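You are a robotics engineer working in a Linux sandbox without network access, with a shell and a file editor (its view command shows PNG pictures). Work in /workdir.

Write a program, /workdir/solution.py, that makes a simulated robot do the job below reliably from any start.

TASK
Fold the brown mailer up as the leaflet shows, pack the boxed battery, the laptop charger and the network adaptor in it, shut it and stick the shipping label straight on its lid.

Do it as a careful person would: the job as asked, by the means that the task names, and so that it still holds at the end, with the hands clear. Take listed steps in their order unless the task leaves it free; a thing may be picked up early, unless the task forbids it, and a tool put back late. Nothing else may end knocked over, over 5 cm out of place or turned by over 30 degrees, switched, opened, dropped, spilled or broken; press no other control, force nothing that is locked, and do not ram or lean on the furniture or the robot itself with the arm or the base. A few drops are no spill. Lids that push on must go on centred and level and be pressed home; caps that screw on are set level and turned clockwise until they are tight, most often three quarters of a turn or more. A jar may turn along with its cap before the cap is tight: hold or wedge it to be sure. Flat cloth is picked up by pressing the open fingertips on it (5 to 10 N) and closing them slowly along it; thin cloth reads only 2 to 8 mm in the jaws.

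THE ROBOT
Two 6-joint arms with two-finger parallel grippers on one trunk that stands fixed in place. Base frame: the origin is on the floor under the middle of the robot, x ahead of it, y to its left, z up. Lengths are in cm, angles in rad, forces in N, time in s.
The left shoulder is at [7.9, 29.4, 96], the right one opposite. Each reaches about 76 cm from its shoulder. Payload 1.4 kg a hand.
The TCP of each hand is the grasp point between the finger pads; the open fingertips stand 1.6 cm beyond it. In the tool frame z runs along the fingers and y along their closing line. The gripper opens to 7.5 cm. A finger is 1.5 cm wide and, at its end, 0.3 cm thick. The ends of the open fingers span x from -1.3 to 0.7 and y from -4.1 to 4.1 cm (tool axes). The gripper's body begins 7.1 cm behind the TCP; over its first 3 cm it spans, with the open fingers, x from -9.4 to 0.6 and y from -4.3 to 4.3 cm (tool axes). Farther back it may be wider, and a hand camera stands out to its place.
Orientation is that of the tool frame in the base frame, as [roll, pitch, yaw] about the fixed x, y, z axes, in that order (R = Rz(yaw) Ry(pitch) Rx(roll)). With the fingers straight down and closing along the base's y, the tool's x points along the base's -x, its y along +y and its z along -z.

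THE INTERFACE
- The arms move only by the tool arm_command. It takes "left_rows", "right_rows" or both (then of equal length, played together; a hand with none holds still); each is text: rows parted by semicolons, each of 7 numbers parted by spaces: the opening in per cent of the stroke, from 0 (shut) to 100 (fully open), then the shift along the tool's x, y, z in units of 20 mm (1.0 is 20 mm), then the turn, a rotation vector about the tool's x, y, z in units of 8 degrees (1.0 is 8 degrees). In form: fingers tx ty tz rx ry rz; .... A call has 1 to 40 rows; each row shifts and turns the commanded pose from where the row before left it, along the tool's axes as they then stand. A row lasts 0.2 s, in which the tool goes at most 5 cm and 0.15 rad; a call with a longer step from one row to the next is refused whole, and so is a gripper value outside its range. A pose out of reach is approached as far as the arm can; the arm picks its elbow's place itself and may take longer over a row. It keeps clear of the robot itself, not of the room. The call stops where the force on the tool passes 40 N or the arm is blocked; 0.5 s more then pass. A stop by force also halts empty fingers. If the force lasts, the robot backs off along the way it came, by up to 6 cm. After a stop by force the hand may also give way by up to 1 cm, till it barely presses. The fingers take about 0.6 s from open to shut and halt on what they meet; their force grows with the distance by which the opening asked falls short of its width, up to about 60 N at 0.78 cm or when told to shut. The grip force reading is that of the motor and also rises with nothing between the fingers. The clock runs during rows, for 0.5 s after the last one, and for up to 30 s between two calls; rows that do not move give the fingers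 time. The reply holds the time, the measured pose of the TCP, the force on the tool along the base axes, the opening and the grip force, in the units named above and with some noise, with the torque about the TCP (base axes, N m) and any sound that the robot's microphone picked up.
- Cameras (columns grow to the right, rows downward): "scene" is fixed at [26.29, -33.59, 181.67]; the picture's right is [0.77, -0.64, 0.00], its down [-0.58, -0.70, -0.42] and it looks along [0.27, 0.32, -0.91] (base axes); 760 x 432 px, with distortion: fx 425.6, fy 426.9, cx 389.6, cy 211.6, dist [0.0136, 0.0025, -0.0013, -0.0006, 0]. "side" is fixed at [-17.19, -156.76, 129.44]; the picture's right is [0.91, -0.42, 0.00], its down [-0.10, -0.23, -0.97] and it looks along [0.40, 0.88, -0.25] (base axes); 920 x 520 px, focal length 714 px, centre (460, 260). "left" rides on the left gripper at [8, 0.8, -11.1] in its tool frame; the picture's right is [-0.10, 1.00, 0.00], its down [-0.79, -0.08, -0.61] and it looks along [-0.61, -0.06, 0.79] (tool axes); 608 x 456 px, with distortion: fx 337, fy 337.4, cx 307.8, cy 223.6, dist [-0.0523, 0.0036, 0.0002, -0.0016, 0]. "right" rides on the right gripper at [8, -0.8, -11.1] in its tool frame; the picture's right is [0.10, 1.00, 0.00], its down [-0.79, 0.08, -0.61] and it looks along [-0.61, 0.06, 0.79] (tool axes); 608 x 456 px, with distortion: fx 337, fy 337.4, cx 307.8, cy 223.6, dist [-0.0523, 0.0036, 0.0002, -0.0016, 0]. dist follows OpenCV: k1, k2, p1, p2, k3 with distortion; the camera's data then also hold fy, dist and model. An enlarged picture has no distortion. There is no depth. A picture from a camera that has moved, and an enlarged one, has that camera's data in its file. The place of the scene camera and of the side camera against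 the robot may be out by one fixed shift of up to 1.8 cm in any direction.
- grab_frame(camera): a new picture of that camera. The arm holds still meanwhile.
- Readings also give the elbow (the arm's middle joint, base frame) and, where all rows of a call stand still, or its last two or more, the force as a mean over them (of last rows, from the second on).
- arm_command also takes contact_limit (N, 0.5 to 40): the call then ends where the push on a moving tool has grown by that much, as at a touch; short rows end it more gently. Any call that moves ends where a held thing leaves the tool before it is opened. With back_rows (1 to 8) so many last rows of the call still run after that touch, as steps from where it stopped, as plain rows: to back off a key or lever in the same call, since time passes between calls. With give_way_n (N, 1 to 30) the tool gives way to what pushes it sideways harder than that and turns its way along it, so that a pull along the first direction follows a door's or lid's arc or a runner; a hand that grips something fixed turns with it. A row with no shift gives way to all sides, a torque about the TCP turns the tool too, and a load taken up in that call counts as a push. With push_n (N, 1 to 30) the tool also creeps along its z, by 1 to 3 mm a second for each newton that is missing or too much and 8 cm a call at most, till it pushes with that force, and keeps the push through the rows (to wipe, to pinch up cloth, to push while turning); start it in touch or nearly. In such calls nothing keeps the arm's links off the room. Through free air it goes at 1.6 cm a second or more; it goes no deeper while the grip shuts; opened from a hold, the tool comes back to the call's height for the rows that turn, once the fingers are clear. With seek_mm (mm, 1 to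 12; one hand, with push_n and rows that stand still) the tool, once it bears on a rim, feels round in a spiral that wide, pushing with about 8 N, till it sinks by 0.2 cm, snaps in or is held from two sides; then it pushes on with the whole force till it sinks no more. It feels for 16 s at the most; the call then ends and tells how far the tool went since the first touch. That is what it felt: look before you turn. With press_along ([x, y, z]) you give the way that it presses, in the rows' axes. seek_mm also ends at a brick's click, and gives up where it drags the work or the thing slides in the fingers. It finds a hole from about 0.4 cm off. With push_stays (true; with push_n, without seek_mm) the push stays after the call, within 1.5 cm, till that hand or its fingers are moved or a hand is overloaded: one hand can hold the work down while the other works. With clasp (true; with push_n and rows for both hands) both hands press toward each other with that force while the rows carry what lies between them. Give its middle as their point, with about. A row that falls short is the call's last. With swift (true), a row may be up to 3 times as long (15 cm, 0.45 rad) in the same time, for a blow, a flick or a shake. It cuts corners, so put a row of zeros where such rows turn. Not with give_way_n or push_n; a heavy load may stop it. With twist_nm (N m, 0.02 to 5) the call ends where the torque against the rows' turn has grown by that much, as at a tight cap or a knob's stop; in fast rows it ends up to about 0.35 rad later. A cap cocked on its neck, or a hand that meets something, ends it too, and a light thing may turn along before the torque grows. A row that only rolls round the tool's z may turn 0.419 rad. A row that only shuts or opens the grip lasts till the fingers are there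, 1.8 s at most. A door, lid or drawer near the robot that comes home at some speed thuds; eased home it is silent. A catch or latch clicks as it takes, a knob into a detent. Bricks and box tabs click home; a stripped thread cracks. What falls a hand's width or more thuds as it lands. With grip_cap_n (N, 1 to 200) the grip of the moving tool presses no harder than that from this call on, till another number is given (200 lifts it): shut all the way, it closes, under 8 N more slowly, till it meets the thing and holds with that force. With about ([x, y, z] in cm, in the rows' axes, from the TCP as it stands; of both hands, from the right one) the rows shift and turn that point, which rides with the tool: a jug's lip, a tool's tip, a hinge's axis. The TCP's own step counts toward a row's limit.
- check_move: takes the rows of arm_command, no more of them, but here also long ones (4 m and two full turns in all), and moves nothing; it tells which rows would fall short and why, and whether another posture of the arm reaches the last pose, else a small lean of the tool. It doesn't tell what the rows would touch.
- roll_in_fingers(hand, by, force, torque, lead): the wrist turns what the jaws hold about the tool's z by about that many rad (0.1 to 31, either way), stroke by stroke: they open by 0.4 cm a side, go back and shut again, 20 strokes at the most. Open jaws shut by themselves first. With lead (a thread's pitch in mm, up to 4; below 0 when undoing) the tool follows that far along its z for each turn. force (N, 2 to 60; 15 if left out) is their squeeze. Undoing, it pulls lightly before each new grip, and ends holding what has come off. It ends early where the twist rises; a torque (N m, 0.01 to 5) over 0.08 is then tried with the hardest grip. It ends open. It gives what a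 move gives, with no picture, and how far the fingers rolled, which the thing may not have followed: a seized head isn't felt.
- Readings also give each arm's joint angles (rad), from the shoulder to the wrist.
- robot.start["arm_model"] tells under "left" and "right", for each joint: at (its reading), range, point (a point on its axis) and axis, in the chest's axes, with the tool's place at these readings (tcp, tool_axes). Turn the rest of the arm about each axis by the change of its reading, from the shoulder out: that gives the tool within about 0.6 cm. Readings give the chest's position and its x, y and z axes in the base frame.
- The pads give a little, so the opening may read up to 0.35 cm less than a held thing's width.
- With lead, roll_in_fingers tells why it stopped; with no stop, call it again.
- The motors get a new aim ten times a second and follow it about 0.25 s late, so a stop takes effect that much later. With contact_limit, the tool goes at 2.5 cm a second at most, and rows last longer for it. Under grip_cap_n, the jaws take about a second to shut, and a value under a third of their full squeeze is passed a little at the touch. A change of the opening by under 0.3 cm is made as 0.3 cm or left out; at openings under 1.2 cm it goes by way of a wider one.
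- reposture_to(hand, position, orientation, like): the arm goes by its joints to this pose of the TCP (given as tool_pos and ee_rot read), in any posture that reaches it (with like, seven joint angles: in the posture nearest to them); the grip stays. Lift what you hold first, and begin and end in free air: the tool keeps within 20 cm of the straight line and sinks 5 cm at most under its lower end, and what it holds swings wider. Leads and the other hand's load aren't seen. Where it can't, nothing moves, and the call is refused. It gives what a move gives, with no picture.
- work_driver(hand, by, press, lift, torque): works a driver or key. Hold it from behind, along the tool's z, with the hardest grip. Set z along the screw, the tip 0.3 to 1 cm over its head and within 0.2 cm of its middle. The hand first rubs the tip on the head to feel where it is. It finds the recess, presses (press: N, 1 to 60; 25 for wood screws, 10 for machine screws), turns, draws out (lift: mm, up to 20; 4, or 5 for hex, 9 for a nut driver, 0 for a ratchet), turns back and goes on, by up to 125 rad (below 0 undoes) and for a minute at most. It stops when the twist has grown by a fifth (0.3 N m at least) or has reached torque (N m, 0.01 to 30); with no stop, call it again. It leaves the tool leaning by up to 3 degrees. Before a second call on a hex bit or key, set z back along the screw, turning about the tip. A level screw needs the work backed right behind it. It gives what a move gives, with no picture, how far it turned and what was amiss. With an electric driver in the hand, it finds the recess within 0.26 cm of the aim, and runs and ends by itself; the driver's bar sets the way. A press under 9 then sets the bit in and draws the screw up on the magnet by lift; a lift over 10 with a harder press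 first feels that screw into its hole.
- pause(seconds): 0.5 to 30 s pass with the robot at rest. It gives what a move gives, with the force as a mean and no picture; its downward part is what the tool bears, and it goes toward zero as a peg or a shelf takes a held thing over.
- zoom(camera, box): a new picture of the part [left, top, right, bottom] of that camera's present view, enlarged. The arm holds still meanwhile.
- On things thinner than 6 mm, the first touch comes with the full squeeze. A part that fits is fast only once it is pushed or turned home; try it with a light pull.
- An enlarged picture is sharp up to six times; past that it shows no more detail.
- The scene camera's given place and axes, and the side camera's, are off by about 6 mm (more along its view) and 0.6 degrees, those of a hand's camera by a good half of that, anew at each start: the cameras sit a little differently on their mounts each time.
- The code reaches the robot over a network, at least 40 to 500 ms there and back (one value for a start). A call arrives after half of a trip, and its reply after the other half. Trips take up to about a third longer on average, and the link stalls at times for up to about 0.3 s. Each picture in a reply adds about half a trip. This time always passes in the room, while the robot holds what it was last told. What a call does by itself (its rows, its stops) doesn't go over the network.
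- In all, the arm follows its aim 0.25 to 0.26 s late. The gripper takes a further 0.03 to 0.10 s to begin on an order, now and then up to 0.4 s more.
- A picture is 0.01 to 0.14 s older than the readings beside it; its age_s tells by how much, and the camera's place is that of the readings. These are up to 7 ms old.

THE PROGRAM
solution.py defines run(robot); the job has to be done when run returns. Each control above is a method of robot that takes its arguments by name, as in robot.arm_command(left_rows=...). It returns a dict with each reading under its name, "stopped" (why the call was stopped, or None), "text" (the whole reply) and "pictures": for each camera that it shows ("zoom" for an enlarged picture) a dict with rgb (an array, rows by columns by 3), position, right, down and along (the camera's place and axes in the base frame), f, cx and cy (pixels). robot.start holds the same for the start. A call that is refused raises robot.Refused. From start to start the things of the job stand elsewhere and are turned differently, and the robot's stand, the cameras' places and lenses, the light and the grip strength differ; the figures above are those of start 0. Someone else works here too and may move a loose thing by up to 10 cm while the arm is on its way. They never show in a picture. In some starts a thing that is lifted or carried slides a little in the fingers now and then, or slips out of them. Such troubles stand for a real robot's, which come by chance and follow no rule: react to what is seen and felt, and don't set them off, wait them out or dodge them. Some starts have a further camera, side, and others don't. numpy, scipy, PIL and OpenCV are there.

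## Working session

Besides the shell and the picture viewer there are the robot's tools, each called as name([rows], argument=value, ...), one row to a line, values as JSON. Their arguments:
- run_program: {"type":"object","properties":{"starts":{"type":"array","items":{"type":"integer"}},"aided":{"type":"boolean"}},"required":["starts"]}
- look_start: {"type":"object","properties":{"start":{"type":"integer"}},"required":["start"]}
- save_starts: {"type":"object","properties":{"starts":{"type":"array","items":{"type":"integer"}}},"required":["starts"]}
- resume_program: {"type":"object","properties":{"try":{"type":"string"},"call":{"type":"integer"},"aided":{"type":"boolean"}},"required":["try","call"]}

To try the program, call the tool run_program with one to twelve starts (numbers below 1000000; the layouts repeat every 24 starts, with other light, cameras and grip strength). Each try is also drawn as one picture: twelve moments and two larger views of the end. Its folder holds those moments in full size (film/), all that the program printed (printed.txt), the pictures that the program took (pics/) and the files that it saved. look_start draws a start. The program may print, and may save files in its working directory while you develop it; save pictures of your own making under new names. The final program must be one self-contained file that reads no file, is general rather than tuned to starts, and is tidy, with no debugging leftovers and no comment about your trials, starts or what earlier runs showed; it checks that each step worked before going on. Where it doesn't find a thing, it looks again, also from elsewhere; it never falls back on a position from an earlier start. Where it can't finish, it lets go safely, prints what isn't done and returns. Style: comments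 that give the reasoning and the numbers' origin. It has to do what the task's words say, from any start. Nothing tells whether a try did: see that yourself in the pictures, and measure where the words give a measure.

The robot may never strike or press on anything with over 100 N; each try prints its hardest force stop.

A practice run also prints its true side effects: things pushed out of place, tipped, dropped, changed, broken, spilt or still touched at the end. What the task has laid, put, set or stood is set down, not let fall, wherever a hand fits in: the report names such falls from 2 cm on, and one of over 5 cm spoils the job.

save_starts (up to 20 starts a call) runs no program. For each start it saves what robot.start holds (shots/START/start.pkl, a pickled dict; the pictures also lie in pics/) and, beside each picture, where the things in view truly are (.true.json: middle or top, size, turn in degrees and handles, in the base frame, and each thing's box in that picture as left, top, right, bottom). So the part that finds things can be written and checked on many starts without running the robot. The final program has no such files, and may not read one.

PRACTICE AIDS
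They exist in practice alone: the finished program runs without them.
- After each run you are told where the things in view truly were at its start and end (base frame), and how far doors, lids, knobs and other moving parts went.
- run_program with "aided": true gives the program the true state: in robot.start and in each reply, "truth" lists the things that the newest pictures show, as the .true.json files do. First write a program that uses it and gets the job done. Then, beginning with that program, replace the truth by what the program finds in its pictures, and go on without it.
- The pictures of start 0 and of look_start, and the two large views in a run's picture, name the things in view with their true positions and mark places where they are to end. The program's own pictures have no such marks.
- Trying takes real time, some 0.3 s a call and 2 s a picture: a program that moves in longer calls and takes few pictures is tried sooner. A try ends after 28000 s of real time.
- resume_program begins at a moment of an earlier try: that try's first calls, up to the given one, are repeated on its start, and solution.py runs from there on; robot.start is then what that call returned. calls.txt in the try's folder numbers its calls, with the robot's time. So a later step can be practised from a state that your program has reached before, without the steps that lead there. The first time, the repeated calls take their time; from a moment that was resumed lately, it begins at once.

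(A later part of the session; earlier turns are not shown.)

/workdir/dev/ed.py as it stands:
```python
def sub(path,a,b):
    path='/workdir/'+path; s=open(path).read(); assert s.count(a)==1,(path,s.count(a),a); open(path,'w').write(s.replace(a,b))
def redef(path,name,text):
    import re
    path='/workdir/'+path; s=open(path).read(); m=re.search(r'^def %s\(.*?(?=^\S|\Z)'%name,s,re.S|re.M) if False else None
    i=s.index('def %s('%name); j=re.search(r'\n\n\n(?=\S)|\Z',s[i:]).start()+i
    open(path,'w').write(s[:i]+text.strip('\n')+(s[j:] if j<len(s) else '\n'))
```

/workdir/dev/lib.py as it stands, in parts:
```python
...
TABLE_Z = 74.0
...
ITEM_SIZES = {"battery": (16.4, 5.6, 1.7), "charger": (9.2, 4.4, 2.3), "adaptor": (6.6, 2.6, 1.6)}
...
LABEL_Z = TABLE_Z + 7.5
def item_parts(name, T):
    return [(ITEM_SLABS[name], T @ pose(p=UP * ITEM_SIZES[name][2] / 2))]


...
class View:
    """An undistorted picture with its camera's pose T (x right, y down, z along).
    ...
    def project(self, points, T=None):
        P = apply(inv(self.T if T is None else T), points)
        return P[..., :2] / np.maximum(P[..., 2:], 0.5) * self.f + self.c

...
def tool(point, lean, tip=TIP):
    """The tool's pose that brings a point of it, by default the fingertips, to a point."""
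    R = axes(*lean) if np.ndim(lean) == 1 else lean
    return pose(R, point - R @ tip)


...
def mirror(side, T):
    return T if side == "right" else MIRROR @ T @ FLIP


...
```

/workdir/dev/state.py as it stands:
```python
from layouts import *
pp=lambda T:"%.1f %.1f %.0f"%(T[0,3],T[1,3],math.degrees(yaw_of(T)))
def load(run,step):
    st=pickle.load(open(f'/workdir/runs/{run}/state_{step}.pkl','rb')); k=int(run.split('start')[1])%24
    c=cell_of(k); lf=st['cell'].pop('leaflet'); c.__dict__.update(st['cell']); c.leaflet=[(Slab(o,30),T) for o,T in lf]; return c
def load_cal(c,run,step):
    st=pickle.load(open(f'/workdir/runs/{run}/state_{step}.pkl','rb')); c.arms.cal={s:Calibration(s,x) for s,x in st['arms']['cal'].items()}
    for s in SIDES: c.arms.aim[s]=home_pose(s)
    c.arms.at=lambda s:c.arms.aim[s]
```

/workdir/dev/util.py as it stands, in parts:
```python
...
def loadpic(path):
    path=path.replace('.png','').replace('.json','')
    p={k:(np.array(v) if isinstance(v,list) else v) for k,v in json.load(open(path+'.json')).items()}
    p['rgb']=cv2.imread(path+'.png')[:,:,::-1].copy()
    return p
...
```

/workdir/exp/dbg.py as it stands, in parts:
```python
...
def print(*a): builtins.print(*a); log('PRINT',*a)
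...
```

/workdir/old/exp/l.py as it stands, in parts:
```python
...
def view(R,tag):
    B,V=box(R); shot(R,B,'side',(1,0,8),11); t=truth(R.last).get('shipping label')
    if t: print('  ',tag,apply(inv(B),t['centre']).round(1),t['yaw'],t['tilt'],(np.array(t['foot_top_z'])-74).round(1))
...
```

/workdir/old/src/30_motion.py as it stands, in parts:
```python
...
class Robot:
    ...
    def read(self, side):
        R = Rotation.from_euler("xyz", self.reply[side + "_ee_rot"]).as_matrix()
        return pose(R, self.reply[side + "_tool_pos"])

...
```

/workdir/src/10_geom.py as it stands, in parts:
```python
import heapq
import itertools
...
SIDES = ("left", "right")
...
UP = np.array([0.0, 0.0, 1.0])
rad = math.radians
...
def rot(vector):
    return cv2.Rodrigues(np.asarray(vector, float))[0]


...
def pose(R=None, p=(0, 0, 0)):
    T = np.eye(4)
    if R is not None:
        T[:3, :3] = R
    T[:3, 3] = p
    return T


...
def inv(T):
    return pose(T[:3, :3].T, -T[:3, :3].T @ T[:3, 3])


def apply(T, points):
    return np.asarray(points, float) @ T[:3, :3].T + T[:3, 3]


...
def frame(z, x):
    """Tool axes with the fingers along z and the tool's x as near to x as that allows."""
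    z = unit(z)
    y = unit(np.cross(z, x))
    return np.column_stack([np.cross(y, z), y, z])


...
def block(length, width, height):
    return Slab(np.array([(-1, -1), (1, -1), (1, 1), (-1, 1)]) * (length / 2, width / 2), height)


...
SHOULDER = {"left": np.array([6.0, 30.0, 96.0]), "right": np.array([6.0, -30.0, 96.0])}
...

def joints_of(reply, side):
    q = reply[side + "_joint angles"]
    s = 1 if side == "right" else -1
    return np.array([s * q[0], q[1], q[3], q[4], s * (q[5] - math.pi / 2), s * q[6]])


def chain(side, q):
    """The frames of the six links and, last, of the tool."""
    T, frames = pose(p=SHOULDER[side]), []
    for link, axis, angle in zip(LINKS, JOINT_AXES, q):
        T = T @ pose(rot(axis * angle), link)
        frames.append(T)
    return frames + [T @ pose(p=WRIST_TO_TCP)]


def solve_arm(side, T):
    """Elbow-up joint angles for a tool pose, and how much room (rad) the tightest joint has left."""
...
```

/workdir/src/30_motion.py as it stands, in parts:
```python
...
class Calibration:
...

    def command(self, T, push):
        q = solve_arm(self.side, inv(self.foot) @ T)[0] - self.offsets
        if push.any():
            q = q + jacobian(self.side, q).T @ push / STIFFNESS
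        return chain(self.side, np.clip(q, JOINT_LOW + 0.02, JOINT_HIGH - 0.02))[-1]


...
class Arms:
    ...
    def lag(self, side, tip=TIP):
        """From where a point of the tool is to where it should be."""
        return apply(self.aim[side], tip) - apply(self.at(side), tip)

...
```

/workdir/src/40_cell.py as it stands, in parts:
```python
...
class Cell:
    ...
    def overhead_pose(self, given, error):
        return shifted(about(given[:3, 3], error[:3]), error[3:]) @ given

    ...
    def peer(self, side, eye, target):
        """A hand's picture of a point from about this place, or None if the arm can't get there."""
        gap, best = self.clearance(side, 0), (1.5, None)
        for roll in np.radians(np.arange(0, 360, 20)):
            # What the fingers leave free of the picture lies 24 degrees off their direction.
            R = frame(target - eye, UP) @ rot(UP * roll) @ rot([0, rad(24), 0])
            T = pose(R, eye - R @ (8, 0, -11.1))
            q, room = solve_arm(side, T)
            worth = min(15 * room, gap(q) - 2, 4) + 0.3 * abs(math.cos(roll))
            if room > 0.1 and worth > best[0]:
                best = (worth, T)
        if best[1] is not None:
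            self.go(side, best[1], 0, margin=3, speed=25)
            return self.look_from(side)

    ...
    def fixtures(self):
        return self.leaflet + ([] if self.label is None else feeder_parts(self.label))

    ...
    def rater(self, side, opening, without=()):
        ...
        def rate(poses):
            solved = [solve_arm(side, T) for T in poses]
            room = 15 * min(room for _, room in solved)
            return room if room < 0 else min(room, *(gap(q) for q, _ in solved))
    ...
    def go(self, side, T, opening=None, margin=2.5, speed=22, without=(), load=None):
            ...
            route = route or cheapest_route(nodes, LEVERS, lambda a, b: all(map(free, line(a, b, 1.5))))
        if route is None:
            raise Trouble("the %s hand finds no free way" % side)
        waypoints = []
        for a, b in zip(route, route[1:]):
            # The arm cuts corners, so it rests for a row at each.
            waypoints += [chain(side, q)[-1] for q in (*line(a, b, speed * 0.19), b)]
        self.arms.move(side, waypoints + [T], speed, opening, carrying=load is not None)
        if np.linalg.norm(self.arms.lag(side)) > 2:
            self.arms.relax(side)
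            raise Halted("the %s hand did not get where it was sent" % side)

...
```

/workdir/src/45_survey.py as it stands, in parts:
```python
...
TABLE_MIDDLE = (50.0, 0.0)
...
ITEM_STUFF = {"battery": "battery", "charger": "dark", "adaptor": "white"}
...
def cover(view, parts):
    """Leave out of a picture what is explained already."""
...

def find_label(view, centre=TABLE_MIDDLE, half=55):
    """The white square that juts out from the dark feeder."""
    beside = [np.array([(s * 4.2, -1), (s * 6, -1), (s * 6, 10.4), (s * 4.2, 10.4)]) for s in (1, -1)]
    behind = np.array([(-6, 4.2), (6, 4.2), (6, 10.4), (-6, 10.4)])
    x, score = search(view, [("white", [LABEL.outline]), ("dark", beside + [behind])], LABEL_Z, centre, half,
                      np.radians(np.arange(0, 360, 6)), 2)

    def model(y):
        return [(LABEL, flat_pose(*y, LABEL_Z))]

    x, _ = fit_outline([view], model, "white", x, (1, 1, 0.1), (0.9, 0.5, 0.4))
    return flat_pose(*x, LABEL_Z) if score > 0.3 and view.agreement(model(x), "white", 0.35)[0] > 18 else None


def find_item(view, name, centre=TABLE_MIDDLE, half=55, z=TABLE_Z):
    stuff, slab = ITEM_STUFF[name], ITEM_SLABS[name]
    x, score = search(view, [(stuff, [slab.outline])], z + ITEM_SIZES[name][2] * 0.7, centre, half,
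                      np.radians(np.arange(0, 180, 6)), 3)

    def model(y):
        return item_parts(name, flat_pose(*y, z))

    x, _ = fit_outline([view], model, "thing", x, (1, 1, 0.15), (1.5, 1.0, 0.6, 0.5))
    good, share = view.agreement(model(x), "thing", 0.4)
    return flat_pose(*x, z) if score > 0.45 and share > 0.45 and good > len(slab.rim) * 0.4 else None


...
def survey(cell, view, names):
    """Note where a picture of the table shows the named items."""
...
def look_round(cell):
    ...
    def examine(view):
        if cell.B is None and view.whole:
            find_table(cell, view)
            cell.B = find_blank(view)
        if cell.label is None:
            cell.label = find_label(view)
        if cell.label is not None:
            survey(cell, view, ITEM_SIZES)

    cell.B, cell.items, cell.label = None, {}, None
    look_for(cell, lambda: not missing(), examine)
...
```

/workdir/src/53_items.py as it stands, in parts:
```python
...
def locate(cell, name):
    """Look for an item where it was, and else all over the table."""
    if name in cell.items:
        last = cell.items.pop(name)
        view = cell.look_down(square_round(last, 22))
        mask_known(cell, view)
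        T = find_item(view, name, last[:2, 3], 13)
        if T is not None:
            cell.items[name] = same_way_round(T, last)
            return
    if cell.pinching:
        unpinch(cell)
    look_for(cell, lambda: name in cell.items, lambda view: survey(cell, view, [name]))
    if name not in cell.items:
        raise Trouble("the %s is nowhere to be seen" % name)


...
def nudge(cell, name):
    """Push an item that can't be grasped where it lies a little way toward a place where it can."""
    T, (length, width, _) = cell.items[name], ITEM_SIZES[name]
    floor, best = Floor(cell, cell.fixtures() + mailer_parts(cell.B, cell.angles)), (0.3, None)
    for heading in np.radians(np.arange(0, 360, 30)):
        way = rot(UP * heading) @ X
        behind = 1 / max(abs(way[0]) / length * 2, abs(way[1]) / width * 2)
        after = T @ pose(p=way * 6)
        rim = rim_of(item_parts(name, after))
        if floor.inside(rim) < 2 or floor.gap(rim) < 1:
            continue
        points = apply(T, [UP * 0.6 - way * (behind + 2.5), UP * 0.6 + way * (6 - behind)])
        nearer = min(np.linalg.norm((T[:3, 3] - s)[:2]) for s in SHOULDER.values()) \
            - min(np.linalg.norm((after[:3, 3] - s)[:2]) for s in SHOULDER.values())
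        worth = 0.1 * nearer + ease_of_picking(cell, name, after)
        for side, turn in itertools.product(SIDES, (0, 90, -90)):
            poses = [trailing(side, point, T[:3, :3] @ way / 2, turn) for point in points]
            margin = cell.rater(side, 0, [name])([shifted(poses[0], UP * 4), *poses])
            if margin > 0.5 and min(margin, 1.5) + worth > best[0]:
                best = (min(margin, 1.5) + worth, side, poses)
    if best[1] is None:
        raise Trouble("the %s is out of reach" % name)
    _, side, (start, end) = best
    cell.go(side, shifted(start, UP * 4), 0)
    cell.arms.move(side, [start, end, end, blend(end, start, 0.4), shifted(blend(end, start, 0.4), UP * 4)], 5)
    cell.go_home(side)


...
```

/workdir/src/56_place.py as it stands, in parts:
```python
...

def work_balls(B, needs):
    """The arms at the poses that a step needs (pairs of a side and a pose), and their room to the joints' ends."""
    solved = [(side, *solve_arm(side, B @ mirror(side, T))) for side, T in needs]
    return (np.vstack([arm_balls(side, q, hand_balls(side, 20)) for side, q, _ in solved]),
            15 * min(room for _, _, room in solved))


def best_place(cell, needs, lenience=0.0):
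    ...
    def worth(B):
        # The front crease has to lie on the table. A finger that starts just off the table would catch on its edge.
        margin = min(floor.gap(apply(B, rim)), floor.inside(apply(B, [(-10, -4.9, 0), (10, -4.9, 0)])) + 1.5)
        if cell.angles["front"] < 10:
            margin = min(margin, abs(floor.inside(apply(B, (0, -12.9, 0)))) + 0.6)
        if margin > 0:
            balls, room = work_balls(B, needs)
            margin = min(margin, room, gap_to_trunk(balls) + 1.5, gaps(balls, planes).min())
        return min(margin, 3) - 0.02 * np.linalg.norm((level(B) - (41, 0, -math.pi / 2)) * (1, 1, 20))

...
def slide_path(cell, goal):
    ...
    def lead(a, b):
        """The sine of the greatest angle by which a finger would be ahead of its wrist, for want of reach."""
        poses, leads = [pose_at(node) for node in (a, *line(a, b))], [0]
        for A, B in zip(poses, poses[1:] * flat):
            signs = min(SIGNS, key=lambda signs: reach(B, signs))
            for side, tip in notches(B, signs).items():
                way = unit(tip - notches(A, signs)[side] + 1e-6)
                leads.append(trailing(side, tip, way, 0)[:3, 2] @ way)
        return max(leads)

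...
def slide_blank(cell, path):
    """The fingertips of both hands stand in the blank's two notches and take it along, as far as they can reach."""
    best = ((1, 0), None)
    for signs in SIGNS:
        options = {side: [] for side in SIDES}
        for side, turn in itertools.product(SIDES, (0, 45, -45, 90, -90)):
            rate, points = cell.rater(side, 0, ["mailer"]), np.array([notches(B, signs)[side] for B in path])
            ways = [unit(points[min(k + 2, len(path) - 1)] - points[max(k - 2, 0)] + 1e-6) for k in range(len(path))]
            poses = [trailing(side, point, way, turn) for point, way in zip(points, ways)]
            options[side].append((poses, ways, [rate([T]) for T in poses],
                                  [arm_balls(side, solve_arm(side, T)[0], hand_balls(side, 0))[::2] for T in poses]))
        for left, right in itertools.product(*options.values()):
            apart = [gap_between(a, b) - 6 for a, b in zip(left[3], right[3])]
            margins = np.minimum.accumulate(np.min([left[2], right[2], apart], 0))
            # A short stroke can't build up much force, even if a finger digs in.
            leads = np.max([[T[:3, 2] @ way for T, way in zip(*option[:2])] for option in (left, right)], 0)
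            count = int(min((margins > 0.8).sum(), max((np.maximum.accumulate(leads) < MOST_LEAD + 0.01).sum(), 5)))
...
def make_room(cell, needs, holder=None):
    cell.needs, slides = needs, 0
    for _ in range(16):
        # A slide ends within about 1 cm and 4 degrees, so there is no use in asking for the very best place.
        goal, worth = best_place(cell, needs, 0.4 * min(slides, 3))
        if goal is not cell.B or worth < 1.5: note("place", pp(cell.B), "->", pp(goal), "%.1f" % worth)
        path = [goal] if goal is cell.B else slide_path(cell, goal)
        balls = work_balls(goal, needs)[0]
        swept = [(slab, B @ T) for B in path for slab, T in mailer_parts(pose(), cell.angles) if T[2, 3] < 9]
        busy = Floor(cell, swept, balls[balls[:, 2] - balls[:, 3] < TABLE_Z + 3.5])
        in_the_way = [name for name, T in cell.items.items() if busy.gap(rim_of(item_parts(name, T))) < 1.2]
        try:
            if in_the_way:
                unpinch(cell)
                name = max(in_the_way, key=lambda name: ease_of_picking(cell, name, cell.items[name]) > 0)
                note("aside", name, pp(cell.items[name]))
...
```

View /workdir/pics/sheet.png

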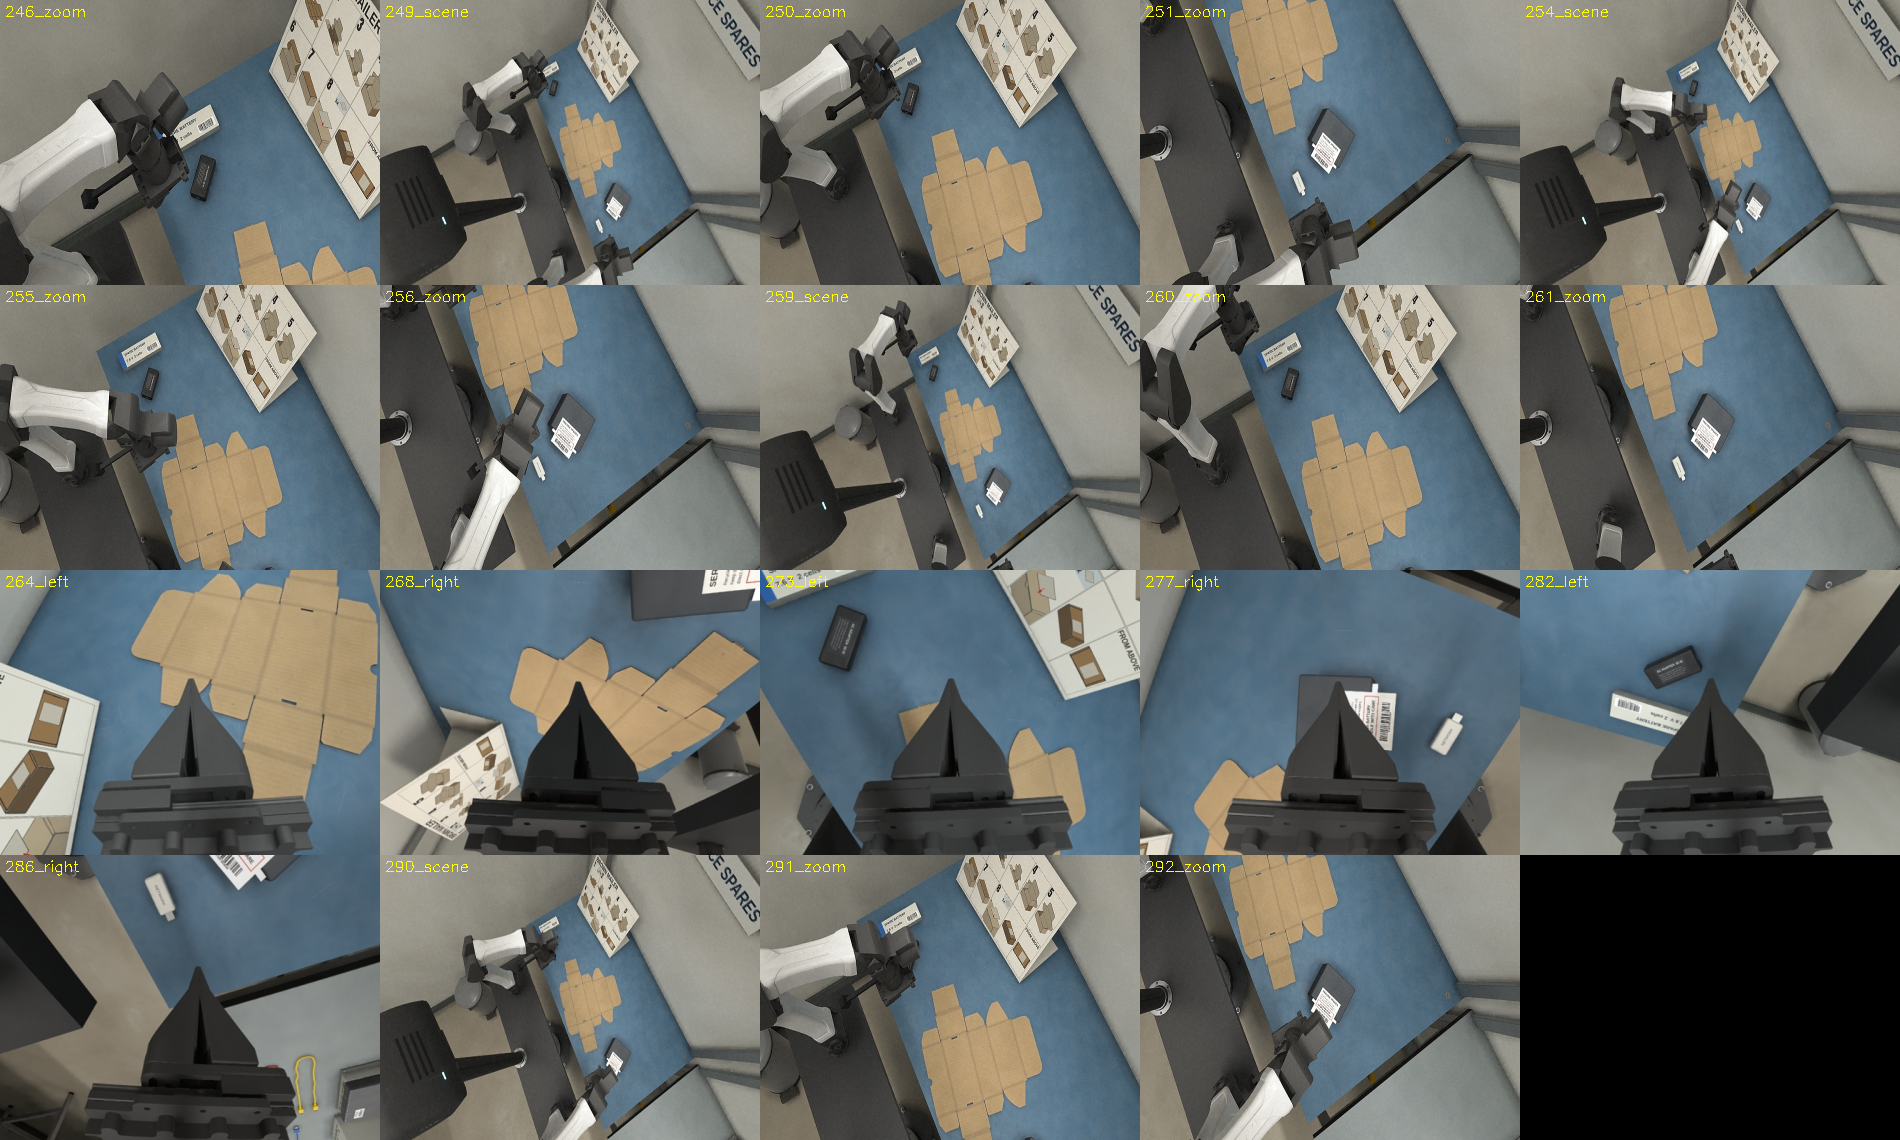

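```bash
cd /workdir; cat > /tmp/e.py <<'EOF'
from ed import *
S='src/45_survey.py'
sub(S,'def find_label(view, centre=TABLE_MIDDLE, half=55):','def find_label(view, centre=TABLE_MIDDLE, half=68):')
sub(S,'def find_item(view, name, centre=TABLE_MIDDLE, half=55, z=TABLE_Z):','def find_item(view, name, centre=TABLE_MIDDLE, half=70, z=TABLE_Z):')
redef(S,'mask_known','''
def mask_known(cell, view, z=TABLE_Z):
    """Leave out all that could be taken for a thing at this height over the table."""
    x0, x1, y0, y1 = cell.table
    top = view.project([(x0, y0, z), (x1, y0, z), (x1, y1, z), (x0, y1, z)])
    off_table = cv2.fillConvexPoly(np.ones_like(view.clear), np.int32(top), 0) > 0
    for stuff in ITEM_STUFF.values():
        view.maps[stuff][off_table] = -1
    cover(view, cell.fixtures() + [part for name, T in cell.items.items() for part in item_parts(name, T)])
    cover(view, [(block(19, 9.5, 5), cell.B @ pose(p=UP * 2.5))] if cell.packed else [])
''')
sub(S,'''        if cell.label is None:
            cell.label = find_label(view)
        if cell.label is not None:
            survey''','''        if cell.label is None:
            masked = copy.deepcopy(view)
            mask_known(cell, masked, LABEL_Z)
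            cell.label = find_label(masked)
        if cell.label is not None:
            survey''')
sub('src/10_geom.py','import heapq','import copy\nimport heapq')
s=open('/workdir/src/10_geom.py').read(); i=s.index('def joints_of('); j=s.index('def chain('); open('/workdir/src/10_geom.py','w').write(s[:i]+s[j:])
M='src/30_motion.py'
sub(M,'''    def command(self, T, push):''','''    def solve(self, T):
        """Joint angles for a true pose, and the room that is left there and at the command for it."""
        q, room = solve_arm(self.side, T)
        return q, min(room, solve_arm(self.side, inv(self.foot) @ T)[1])

    def command(self, T, push):''')
C='src/40_cell.py'
sub(C,'''            q, room = solve_arm(side, T)
            worth''','''            q, room = self.arms.cal[side].solve(T)
            worth''')
sub(C,'solved = [solve_arm(side, T) for T in poses]','solved = [self.arms.cal[side].solve(T) for T in poses]')
sub(C,'self.arms.lag(side)) > 2:','self.arms.lag(side)) > 3:')
I='src/53_items.py'
redef(I,'trailing','''
def trailing(cell, side, point, way, turn):
    """Shut fingertips at a point, on their way over the table. As far as the reach allows they trail the wrist,
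    which is 25.6 cm from them: ahead of it they would dig in."""
    out = (point - apply(cell.arms.cal[side].foot, SHOULDER[side])) * (1, 1, 0)
    wrist = out + 8 * way
    back = (out - wrist * min(1, 46.5 / np.linalg.norm(wrist))) / 25.6
    down = math.sqrt(max(1 - back @ back, 0.2))
    return tool(point, frame(back - UP * down, -out) @ rot(UP * rad(turn)))
''')
sub(I,'trailing(side, point, T[:3','trailing(cell, side, point, T[:3')
P='src/56_place.py'
sub(P,'trailing(side, tip, way, 0)','trailing(cell, side, tip, way, 0)')
sub(P,'trailing(side, point, way, turn)','trailing(cell, side, point, way, turn)')
sub(P,'def work_balls(B, needs):','def work_balls(cell, B, needs):')
sub(P,'*solve_arm(side, B @ mirror(side, T)))','*cell.arms.cal[side].solve(B @ mirror(side, T)))')
sub(P,'balls, room = work_balls(B, needs)','balls, room = work_balls(cell, B, needs)')
sub(P,'work_balls(goal, needs)[0]','work_balls(cell, goal, needs)[0]')
EOF
cd dev; PYTHONPATH=. python3 /tmp/e.py; cd ..; grep -n "work_balls\|joints_of\|solve_arm" src/[5-9]*.py exp/*.py | cut -c1-170 | head -20; python3 build.py exp/dbg.py exp/trk.py exp/a.py; cat > /tmp/t.py <<'EOF'
from state import *
import pickle,copy
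for run in ('135_start17','135_start18','135_start12','135_start13','135_start14','135_start15','135_start16','135_start19','135_start2','135_start8','135_start9','135_start10','131_start11','131_start7','131_start6','131_start1'):
    st=pickle.load(open(f'/workdir/runs/{run}/state_ready.pkl','rb')); print(run[4:],*[st['arms']['cal'][s][[1,2,3,8,9,10]].round(2) for s in SIDES])
c=load('135_start18','ready'); c.label=None; c.items={}
for f in sorted(glob.glob('/workdir/runs/135_start18/pics/0[0-9][0-9]_[sz]*.png'))[:16]:
    v=View(loadpic(f)); v.T=c.overhead_pose(v.T,c.overhead_error); a=find_label(v); mask_known(c,v,LABEL_Z); b=find_label(v); print(f[-13:],a is not None and pp(a),b is not None and pp(b),end=' | ')
c=load('135_start17','ready'); c.items={}
v=View(loadpic('/workdir/runs/135_start17/pics/255_zoom')); v.T=c.overhead_pose(v.T,c.overhead_error); survey(c,v,ITEM_SIZES); print({n:pp(T) for n,T in c.items.items()})
EOF
dev/py /tmp/t.py
```

```text
src/50_hand.py:74:        if solve_arm(self.side, self.placed(T))[1] < 0:
src/56_place.py:18:def work_balls(cell, B, needs):
src/56_place.py:35:            balls, room = work_balls(cell, B, needs)
src/56_place.py:112:                                  [arm_balls(side, solve_arm(side, T)[0], hand_balls(side, 0))[::2] for T in poses]))
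src/56_place.py:159:        balls = work_balls(cell, goal, needs)[0]
src/65_pack.py:48:        margin = min(rate([shifted(goal @ G, UP * 3), shifted(goal @ G, UP * 9)]) + 1, 15 * solve_arm(side, goal @ G)[1])
exp/dbg.py:47:    q=solve_arm(side,arms.reading(side))[0]; tq=(solve_arm(side,arms.cmd[side])[0]-q)*STIFFNESS; w=1/np.array([.3,.3,.3,.07,.07,.07])
exp/l3.py:4:    q=solve_arm(side,arms.reading(side))[0]; tq=(solve_arm(side,arms.cmd[side])[0]-q)*STIFFNESS
start17 [ 0.01  0.   -0.11 -1.65 -0.22  0.33] [ 0.02  0.01  0.03  1.03 -0.42  0.21]
start18 [ 0.03  0.01 -0.05 -0.86  0.23  0.57] [ 0.    0.02 -0.01  0.08  0.17  0.18]
start12 [ 0.01  0.01 -0.01  0.1   0.04  0.18] [ 0.02  0.    0.02  0.28  0.19 -0.14]
start13 [ 0.   -0.    0.03  0.26  0.29 -0.61] [ 0.    0.    0.02 -0.12 -0.12 -0.4 ]
start14 [ 0.01  0.01  0.06  0.86 -0.13  0.16] [ 0.02  0.   -0.04 -1.2  -0.41  0.1 ]
start15 [-0.01  0.02 -0.05 -0.39  0.05  0.08] [ 0.02  0.01 -0.07 -0.43 -0.08  0.57]
start16 [ 0.01  0.01 -0.06 -0.46  0.03  0.3 ] [ 0.01  0.   -0.02 -0.13 -0.19  0.14]
start19 [0.03 0.   0.03 0.83 0.32 0.02] [ 0.01  0.01 -0.05 -0.77 -0.14  0.24]
start2 [ 0.   -0.    0.03  0.18 -0.14 -0.72] [ 0.01  0.    0.01  0.03 -0.12 -0.15]
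start8 [ 0.01  0.    0.05  0.18 -0.11 -0.75] [ 0.01  0.02 -0.01 -0.81  0.13  0.11]
start9 [ 0.01 -0.    0.04 -0.39 -0.04 -0.49] [ 0.01  0.01  0.04  0.27 -0.37 -0.04]
start10 [ 0.01  0.   -0.06  0.07 -0.07 -0.08] [ 0.02  0.01 -0.06 -0.46 -0.24  0.12]
start11 [ 0.02  0.01 -0.02 -0.64 -0.32 -0.16] [ 0.01  0.02 -0.    0.04  0.36 -0.13]
start7 [ 0.01 -0.    0.04  0.06  0.12 -0.71] [ 0.03  0.    0.05 -0.   -0.28  0.3 ]
start6 [ 0.01  0.    0.03  0.53 -0.   -0.37] [ 0.   -0.02 -0.   -0.67  0.11 -0.67]
start1 [ 0.01  0.01 -0.05 -1.13 -0.46 -0.05] [ 0.01  0.    0.02  0.67 -0.27  0.09]
000_scene.png 11.6 34.5 -6 44.1 -36.8 -88 | /000_side.png 36.3 -38.3 -117 36.3 -38.3 -117 | 004_scene.png 36.8 -43.5 -15 36.8 -43.5 -15 | /005_zoom.png 35.6 52.3 -165 False | /006_zoom.png 36.7 -43.5 -14 36.7 -43.5 -14 | /007_zoom.png 36.7 -43.5 -14 36.7 -43.5 -14 | /074_zoom.png 36.5 -43.4 -106 36.5 -43.4 -106 | 077_scene.png 36.4 -44.0 -105 36.4 -44.0 -105 | /078_zoom.png 36.4 52.1 -167 False | /079_zoom.png 36.4 -44.0 -106 36.4 -44.0 -106 | 083_scene.png 34.4 -38.4 -116 34.4 -38.4 -116 | /084_zoom.png 37.4 36.8 -118 37.4 36.8 -118 | /085_zoom.png 34.6 -38.3 -115 34.6 -38.3 -115 | 089_scene.png 34.4 -38.4 -115 34.4 -38.4 -115 | {'battery': '41.1 56.6 -1', 'charger': '39.9 44.9 44'}
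```

```bash
cd /workdir; ls; wc -l src/*; ls runs | tail -20
```

```text
build.py
dev
exp
old
pics
runs
shots
solution.py
src
start0
   205 src/10_geom.py
    84 src/20_mailer.py
    65 src/25_body.py
   180 src/28_vision.py
   191 src/30_motion.py
   180 src/40_cell.py
   244 src/45_survey.py
   135 src/48_track.py
   164 src/50_hand.py
   193 src/53_items.py
   187 src/56_place.py
   368 src/60_fold.py
    86 src/65_pack.py
   153 src/70_close.py
   156 src/80_label.py
    54 src/90_run.py
  2645 total
131_start8
132_start8
133_start6
134_start1
135_start10
135_start12
135_start13
135_start14
135_start15
135_start16
135_start17
135_start18
135_start19
135_start2
135_start8
135_start9
136_start17
137_start17
138_start17
139_start17
```

```bash
cd /workdir; cat src/45_survey.py; cat /tmp/t.py
```

```text
# ---------------------------------------------------------------------------
# Finding the things, and calibrating the cameras and arms on the flat blank
# ---------------------------------------------------------------------------
TABLE_MIDDLE = (50.0, 0.0)
# Where the left hand's camera looks from and at (heights above the table): behind the mailer, and at its own end.
LOOKOUTS = (((54, 30, 30), (58, 8, 0)), ((42, 34, 36), (56, 36, 0)), ((40, 30, 34), (34, 42, 0)))
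ITEM_STUFF = {"battery": "battery", "charger": "dark", "adaptor": "white"}


def corners_of(parts):
    return np.vstack([apply(T, slab.corners) for slab, T in parts])


def blank_parts(x):
    return mailer_parts(flat_pose(*x, TABLE_Z), {})


def square_round(T, half):
    return T[:3, 3] + np.array([(-1, -1, 0), (1, -1, 0), (1, 1, 0), (-1, 1, 0)]) * half


def level(T):
    return np.array([T[0, 3], T[1, 3], yaw_of(T)])


def cover(view, parts):
    """Leave out of a picture what is explained already."""
    for slab, T in parts:
        hull = cv2.convexHull(np.int32(np.clip(view.project(apply(T, slab.corners)), -4000, 4000)))
        for stuff in ("white", "battery", "dark"):
            cv2.fillConvexPoly(view.maps[stuff], hull, -1)
            cv2.polylines(view.maps[stuff], [hull], True, -1, math.ceil(view.scale(T[:3, 3])))


def patches(mask, least):
    """Row and column of each pixel in the patches that have so many pixels or more."""
    _, labels, stats, _ = cv2.connectedComponentsWithStats(np.uint8(mask))
    return np.argwhere(mask & (stats[:, cv2.CC_STAT_AREA] >= least)[labels])


def find_table(cell, view):
    blue = cv2.morphologyEx(np.uint8(view.plan("table", TABLE_Z, TABLE_MIDDLE, 75, 3) > 0), cv2.MORPH_OPEN, np.ones((5, 5)))
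    points = patches(blue > 0, 1500) / 3 - 75 + TABLE_MIDDLE
    if not len(points):
        raise Trouble("the table is not in view")
    (x0, y0), (x1, y1) = np.percentile(points, (0.3, 99.7), axis=0)
    cell.table = (x0, x1, y0, y1)
    # The standing leaflet is the one large white patch; all that it hides counts as taken.
    x, y = np.mgrid[-150:151, -150:151] / 2 + np.reshape(TABLE_MIDDLE, (2, 1, 1))
    white = (view.plan("white", TABLE_Z, TABLE_MIDDLE, 75, 2) > 0) & (x > x0 + 15) & (x < x1) & (y > y0 + 3) & (y < y1 - 3)
    white = cv2.morphologyEx(np.uint8(white), cv2.MORPH_CLOSE, np.ones((2, 2)))
    points = patches(white > 0, 700) / 2 - 75 + TABLE_MIDDLE
    cell.leaflet = []
    if len(points):
        hull = cv2.convexHull(np.float32(points))
        outline = next(o for o in (cv2.approxPolyDP(hull, e, True) for e in (0.7, 1.5, 3, 9)) if len(o) <= 12)
        cell.leaflet = [(Slab(outline[:, 0], 30), pose(p=UP * (TABLE_Z + 15)))]


def find_blank(view):
    pattern = [("card", [slab.outline for slab in SLABS.values()])]
    x, _ = search(view, pattern, TABLE_Z, TABLE_MIDDLE, 40, np.radians(np.arange(0, 360, 4)), 1.5)
    x, _ = fit_outline([view], blank_parts, "card", x, (2, 2, 0.1), (2.5, 1.2, 0.6))
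    return flat_pose(*x, TABLE_Z) if view.agreement(blank_parts(x), "card", 0.6)[0] > 70 else None


def find_label(view, centre=TABLE_MIDDLE, half=68):
    """The white square that juts out from the dark feeder."""
    beside = [np.array([(s * 4.2, -1), (s * 6, -1), (s * 6, 10.4), (s * 4.2, 10.4)]) for s in (1, -1)]
    behind = np.array([(-6, 4.2), (6, 4.2), (6, 10.4), (-6, 10.4)])
    x, score = search(view, [("white", [LABEL.outline]), ("dark", beside + [behind])], LABEL_Z, centre, half,
                      np.radians(np.arange(0, 360, 6)), 2)

    def model(y):
        return [(LABEL, flat_pose(*y, LABEL_Z))]

    x, _ = fit_outline([view], model, "white", x, (1, 1, 0.1), (0.9, 0.5, 0.4))
    return flat_pose(*x, LABEL_Z) if score > 0.3 and view.agreement(model(x), "white", 0.35)[0] > 18 else None


def find_item(view, name, centre=TABLE_MIDDLE, half=70, z=TABLE_Z):
    stuff, slab = ITEM_STUFF[name], ITEM_SLABS[name]
    x, score = search(view, [(stuff, [slab.outline])], z + ITEM_SIZES[name][2] * 0.7, centre, half,
                      np.radians(np.arange(0, 180, 6)), 3)

    def model(y):
        return item_parts(name, flat_pose(*y, z))

    x, _ = fit_outline([view], model, "thing", x, (1, 1, 0.15), (1.5, 1.0, 0.6, 0.5))
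    good, share = view.agreement(model(x), "thing", 0.4)
    return flat_pose(*x, z) if score > 0.45 and share > 0.45 and good > len(slab.rim) * 0.4 else None


def refit_item(views, name, T):
    """An item's pose from pictures that may show only a part of it; T itself if they show too little."""
    def model(x):
        return item_parts(name, T @ pose(rot([0, x[3], x[4]]), x[:3]))

    x, _ = fit_outline(views, model, "thing", np.zeros(5), (1.2, 0.6, 0.3, 0.04, 0.05), (2.0, 1.2, 0.8, 0.5, 0.3))
    seen = sum(view.agreement(model(x), "thing", 0.25)[0] for view in views)
    return T @ flat_pose(x[0], x[1], x[4]) if seen > 8 else T


def mask_known(cell, view, z=TABLE_Z):
    """Leave out all that could be taken for a thing at this height over the table."""
    x0, x1, y0, y1 = cell.table
    top = view.project([(x0, y0, z), (x1, y0, z), (x1, y1, z), (x0, y1, z)])
    off_table = cv2.fillConvexPoly(np.ones_like(view.clear), np.int32(top), 0) > 0
    for stuff in ITEM_STUFF.values():
        view.maps[stuff][off_table] = -1
    cover(view, cell.fixtures() + [part for name, T in cell.items.items() for part in item_parts(name, T)])
    cover(view, [(block(19, 9.5, 5), cell.B @ pose(p=UP * 2.5))] if cell.packed else [])


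def survey(cell, view, names):
    """Note where a picture of the table shows the named items."""
    mask_known(cell, view)
    for name in names:
        # A half hidden battery would pass for the adaptor.
        if name not in cell.items and (name != "adaptor" or "battery" in [*cell.items, *cell.packed]):
            T = find_item(view, name)
            if T is not None:
                cell.items[name] = T
                cover(view, item_parts(name, T))


def table_views(cell):
    """Pictures that between them show the whole table. The scene camera takes it as a whole and by halves
    while the arms stand in various places; the hands' cameras see behind things."""
    for y in (36, 18, 50, 27):
        for side in sorted(SIDES, key=lambda s: -abs(cell.arms.aim[s][1, 3])):
            cell.go(side, home_pose(side, y), speed=25)
        for middle in (None, 30, -30):
            yield cell.look_down(middle and square_round(pose(p=(48, middle, TABLE_Z)), 30))
        for sights, side in itertools.product(LOOKOUTS if y == 50 else (), SIDES):
            view = cell.peer(side, *np.multiply(sights, (1, 1 if side == "left" else -1, 1)) + UP * TABLE_Z)
            cell.go_home(side)
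            if view is not None:
                yield view


def look_for(cell, found, examine):
    for view in table_views(cell):
        examine(view)
        if found():
            return


def look_round(cell):
    def missing():
        return ["blank"] * (cell.B is None) + ["label"] * (cell.label is None) + [n for n in ITEM_SIZES if n not in cell.items]

    def examine(view):
        if cell.B is None and view.whole:
            find_table(cell, view)
            cell.B = find_blank(view)
        if cell.label is None:
            masked = copy.deepcopy(view)
            mask_known(cell, masked, LABEL_Z)
            cell.label = find_label(masked)
        if cell.label is not None:
            survey(cell, view, ITEM_SIZES)

    cell.B, cell.items, cell.label = None, {}, None
    look_for(cell, lambda: not missing(), examine)
    if missing():
        raise Trouble("not found: " + ", ".join(missing()))


def calibration_poses(cell, side, count):
    """Hand poses that look at the blank from near by and differ in every joint as much as they can."""
    gap, found, rng = cell.clearance(side, 0), [], cell.rng
    for _ in range(4000):
        turn = rng.uniform(-2.2, 2.2)
        R = frame([rng.uniform(-0.7, 1.0), rng.uniform(-1.0, 1.0), -1], [-math.cos(turn), -math.sin(turn), 0])
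        sight = R @ unit([-0.45, 0, 0.89])  # the middle of what the fingers leave free of the picture
        target = apply(cell.B, (rng.uniform(-8, 8), rng.uniform(0, 12), 0))
        T = pose(R, target - sight * rng.uniform(26, 40) - R @ (8, 0, -11.1))
        q, room = solve_arm(side, T)
        if sight[2] < -0.65 and room > 0.2 and gap(q) > 6:
            found.append(q)
        if len(found) == 120:
            break
    if len(found) < count:
        raise Trouble("the %s hand can't look at the blank" % side)
    chosen = [found[0]]
    while len(chosen) < count:
        chosen.append(found[cdist(found, chosen).min(1).argmax()])
    tour = [solve_arm(side, cell.arms.aim[side])[0]]
    while chosen:
        tour.append(chosen.pop(cdist([tour[-1]], chosen, "chebyshev").argmin()))
    return [chain(side, q)[-1] for q in tour[1:]]


def sight_blank(view, B):
    """The blank's outline in a picture whose camera may be several degrees off; None if it doesn't show well."""
    def model(x):
        return mailer_parts(shifted(about(view.T[:3, 3], x[:3]), x[3:]) @ B, {})

    x, _ = fit_outline([view], model, "card", np.zeros(6), [rad(4)] * 3 + [1.5] * 3, (5, 4, 3, 2, 1, 0.5, 0.3))
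    good, share = view.agreement(model(x), "card")
    return view.sightings(model(x), "card", 0.25) if good > 45 and share > 0.4 else None


def calibrate(cell):
    """The blank is a large flat target of known shape that all three cameras see. Fitting every picture of it
    at once ties both arms and the scene camera to each other and to the table top."""
    def from_above():
        view = cell.look_down(corners_of(mailer_parts(cell.B, {})))
        return "scene", view, sight_blank(view, cell.B)

    shots = [from_above()]
    for side in SIDES:
        for T in calibration_poses(cell, side, 8):
            cell.go(side, T, 0, margin=4, speed=25)
            view = cell.look_from(side)
            shots.append((side, view, sight_blank(view, cell.B)))
        cell.go_home(side)
    shots.append(from_above())
    shots = [shot for shot in shots if shot[2] is not None]
    taken = [shot[0] for shot in shots]
    if taken.count("scene") < 2 or min(map(taken.count, SIDES)) < 5:
        raise Trouble("the blank did not show well enough to calibrate")

    def residuals(x):
        parts, cal = blank_parts(x[:3]), {"left": Calibration("left", x[9:26]), "right": Calibration("right", x[26:])}
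        return np.concatenate([view.misfit(seen, parts, cell.overhead_pose(view.given, x[3:9]) if camera == "scene"
                                           else cal[camera].camera_pose(view.reading, view.given))
                               for camera, view, seen in shots])

    x = prior = np.concatenate([level(cell.B), np.zeros(40)])
    sigma = np.concatenate([(5, 5, 0.2), [rad(0.5)] * 3, [0.9] * 3, Calibration.SPREAD, Calibration.SPREAD])
    for scale in (3, 0.5, 0.15, 0.08):
        x, _ = adjust(residuals, x, prior, sigma, scale, 2)
    # If someone has moved the blank meanwhile, no one place of it fits all the pictures.
    errors = np.split(abs(residuals(x)), np.cumsum([len(seen[0]) for _, _, seen in shots])[:-1])
    if max(map(np.median, errors)) > 0.25:
        raise Trouble("the pictures of the blank don't agree")
    cell.B, cell.overhead_error = flat_pose(*x[:3], TABLE_Z), x[3:9]
    cell.arms.calibrate("left", Calibration("left", x[9:26]))
    cell.arms.calibrate("right", Calibration("right", x[26:]))

from state import *
import pickle,copy
for run in ('135_start17','135_start18','135_start12','135_start13','135_start14','135_start15','135_start16','135_start19','135_start2','135_start8','135_start9','135_start10','131_start11','131_start7','131_start6','131_start1'):
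    st=pickle.load(open(f'/workdir/runs/{run}/state_ready.pkl','rb')); print(run[4:],*[st['arms']['cal'][s][[1,2,3,8,9,10]].round(2) for s in SIDES])
c=load('135_start18','ready'); c.label=None; c.items={}
for f in sorted(glob.glob('/workdir/runs/135_start18/pics/0[0-9][0-9]_[sz]*.png'))[:16]:
    v=View(loadpic(f)); v.T=c.overhead_pose(v.T,c.overhead_error); a=find_label(v); mask_known(c,v,LABEL_Z); b=find_label(v); print(f[-13:],a is not None and pp(a),b is not None and pp(b),end=' | ')
c=load('135_start17','ready'); c.items={}
v=View(loadpic('/workdir/runs/135_start17/pics/255_zoom')); v.T=c.overhead_pose(v.T,c.overhead_error); survey(c,v,ITEM_SIZES); print({n:pp(T) for n,T in c.items.items()})
```

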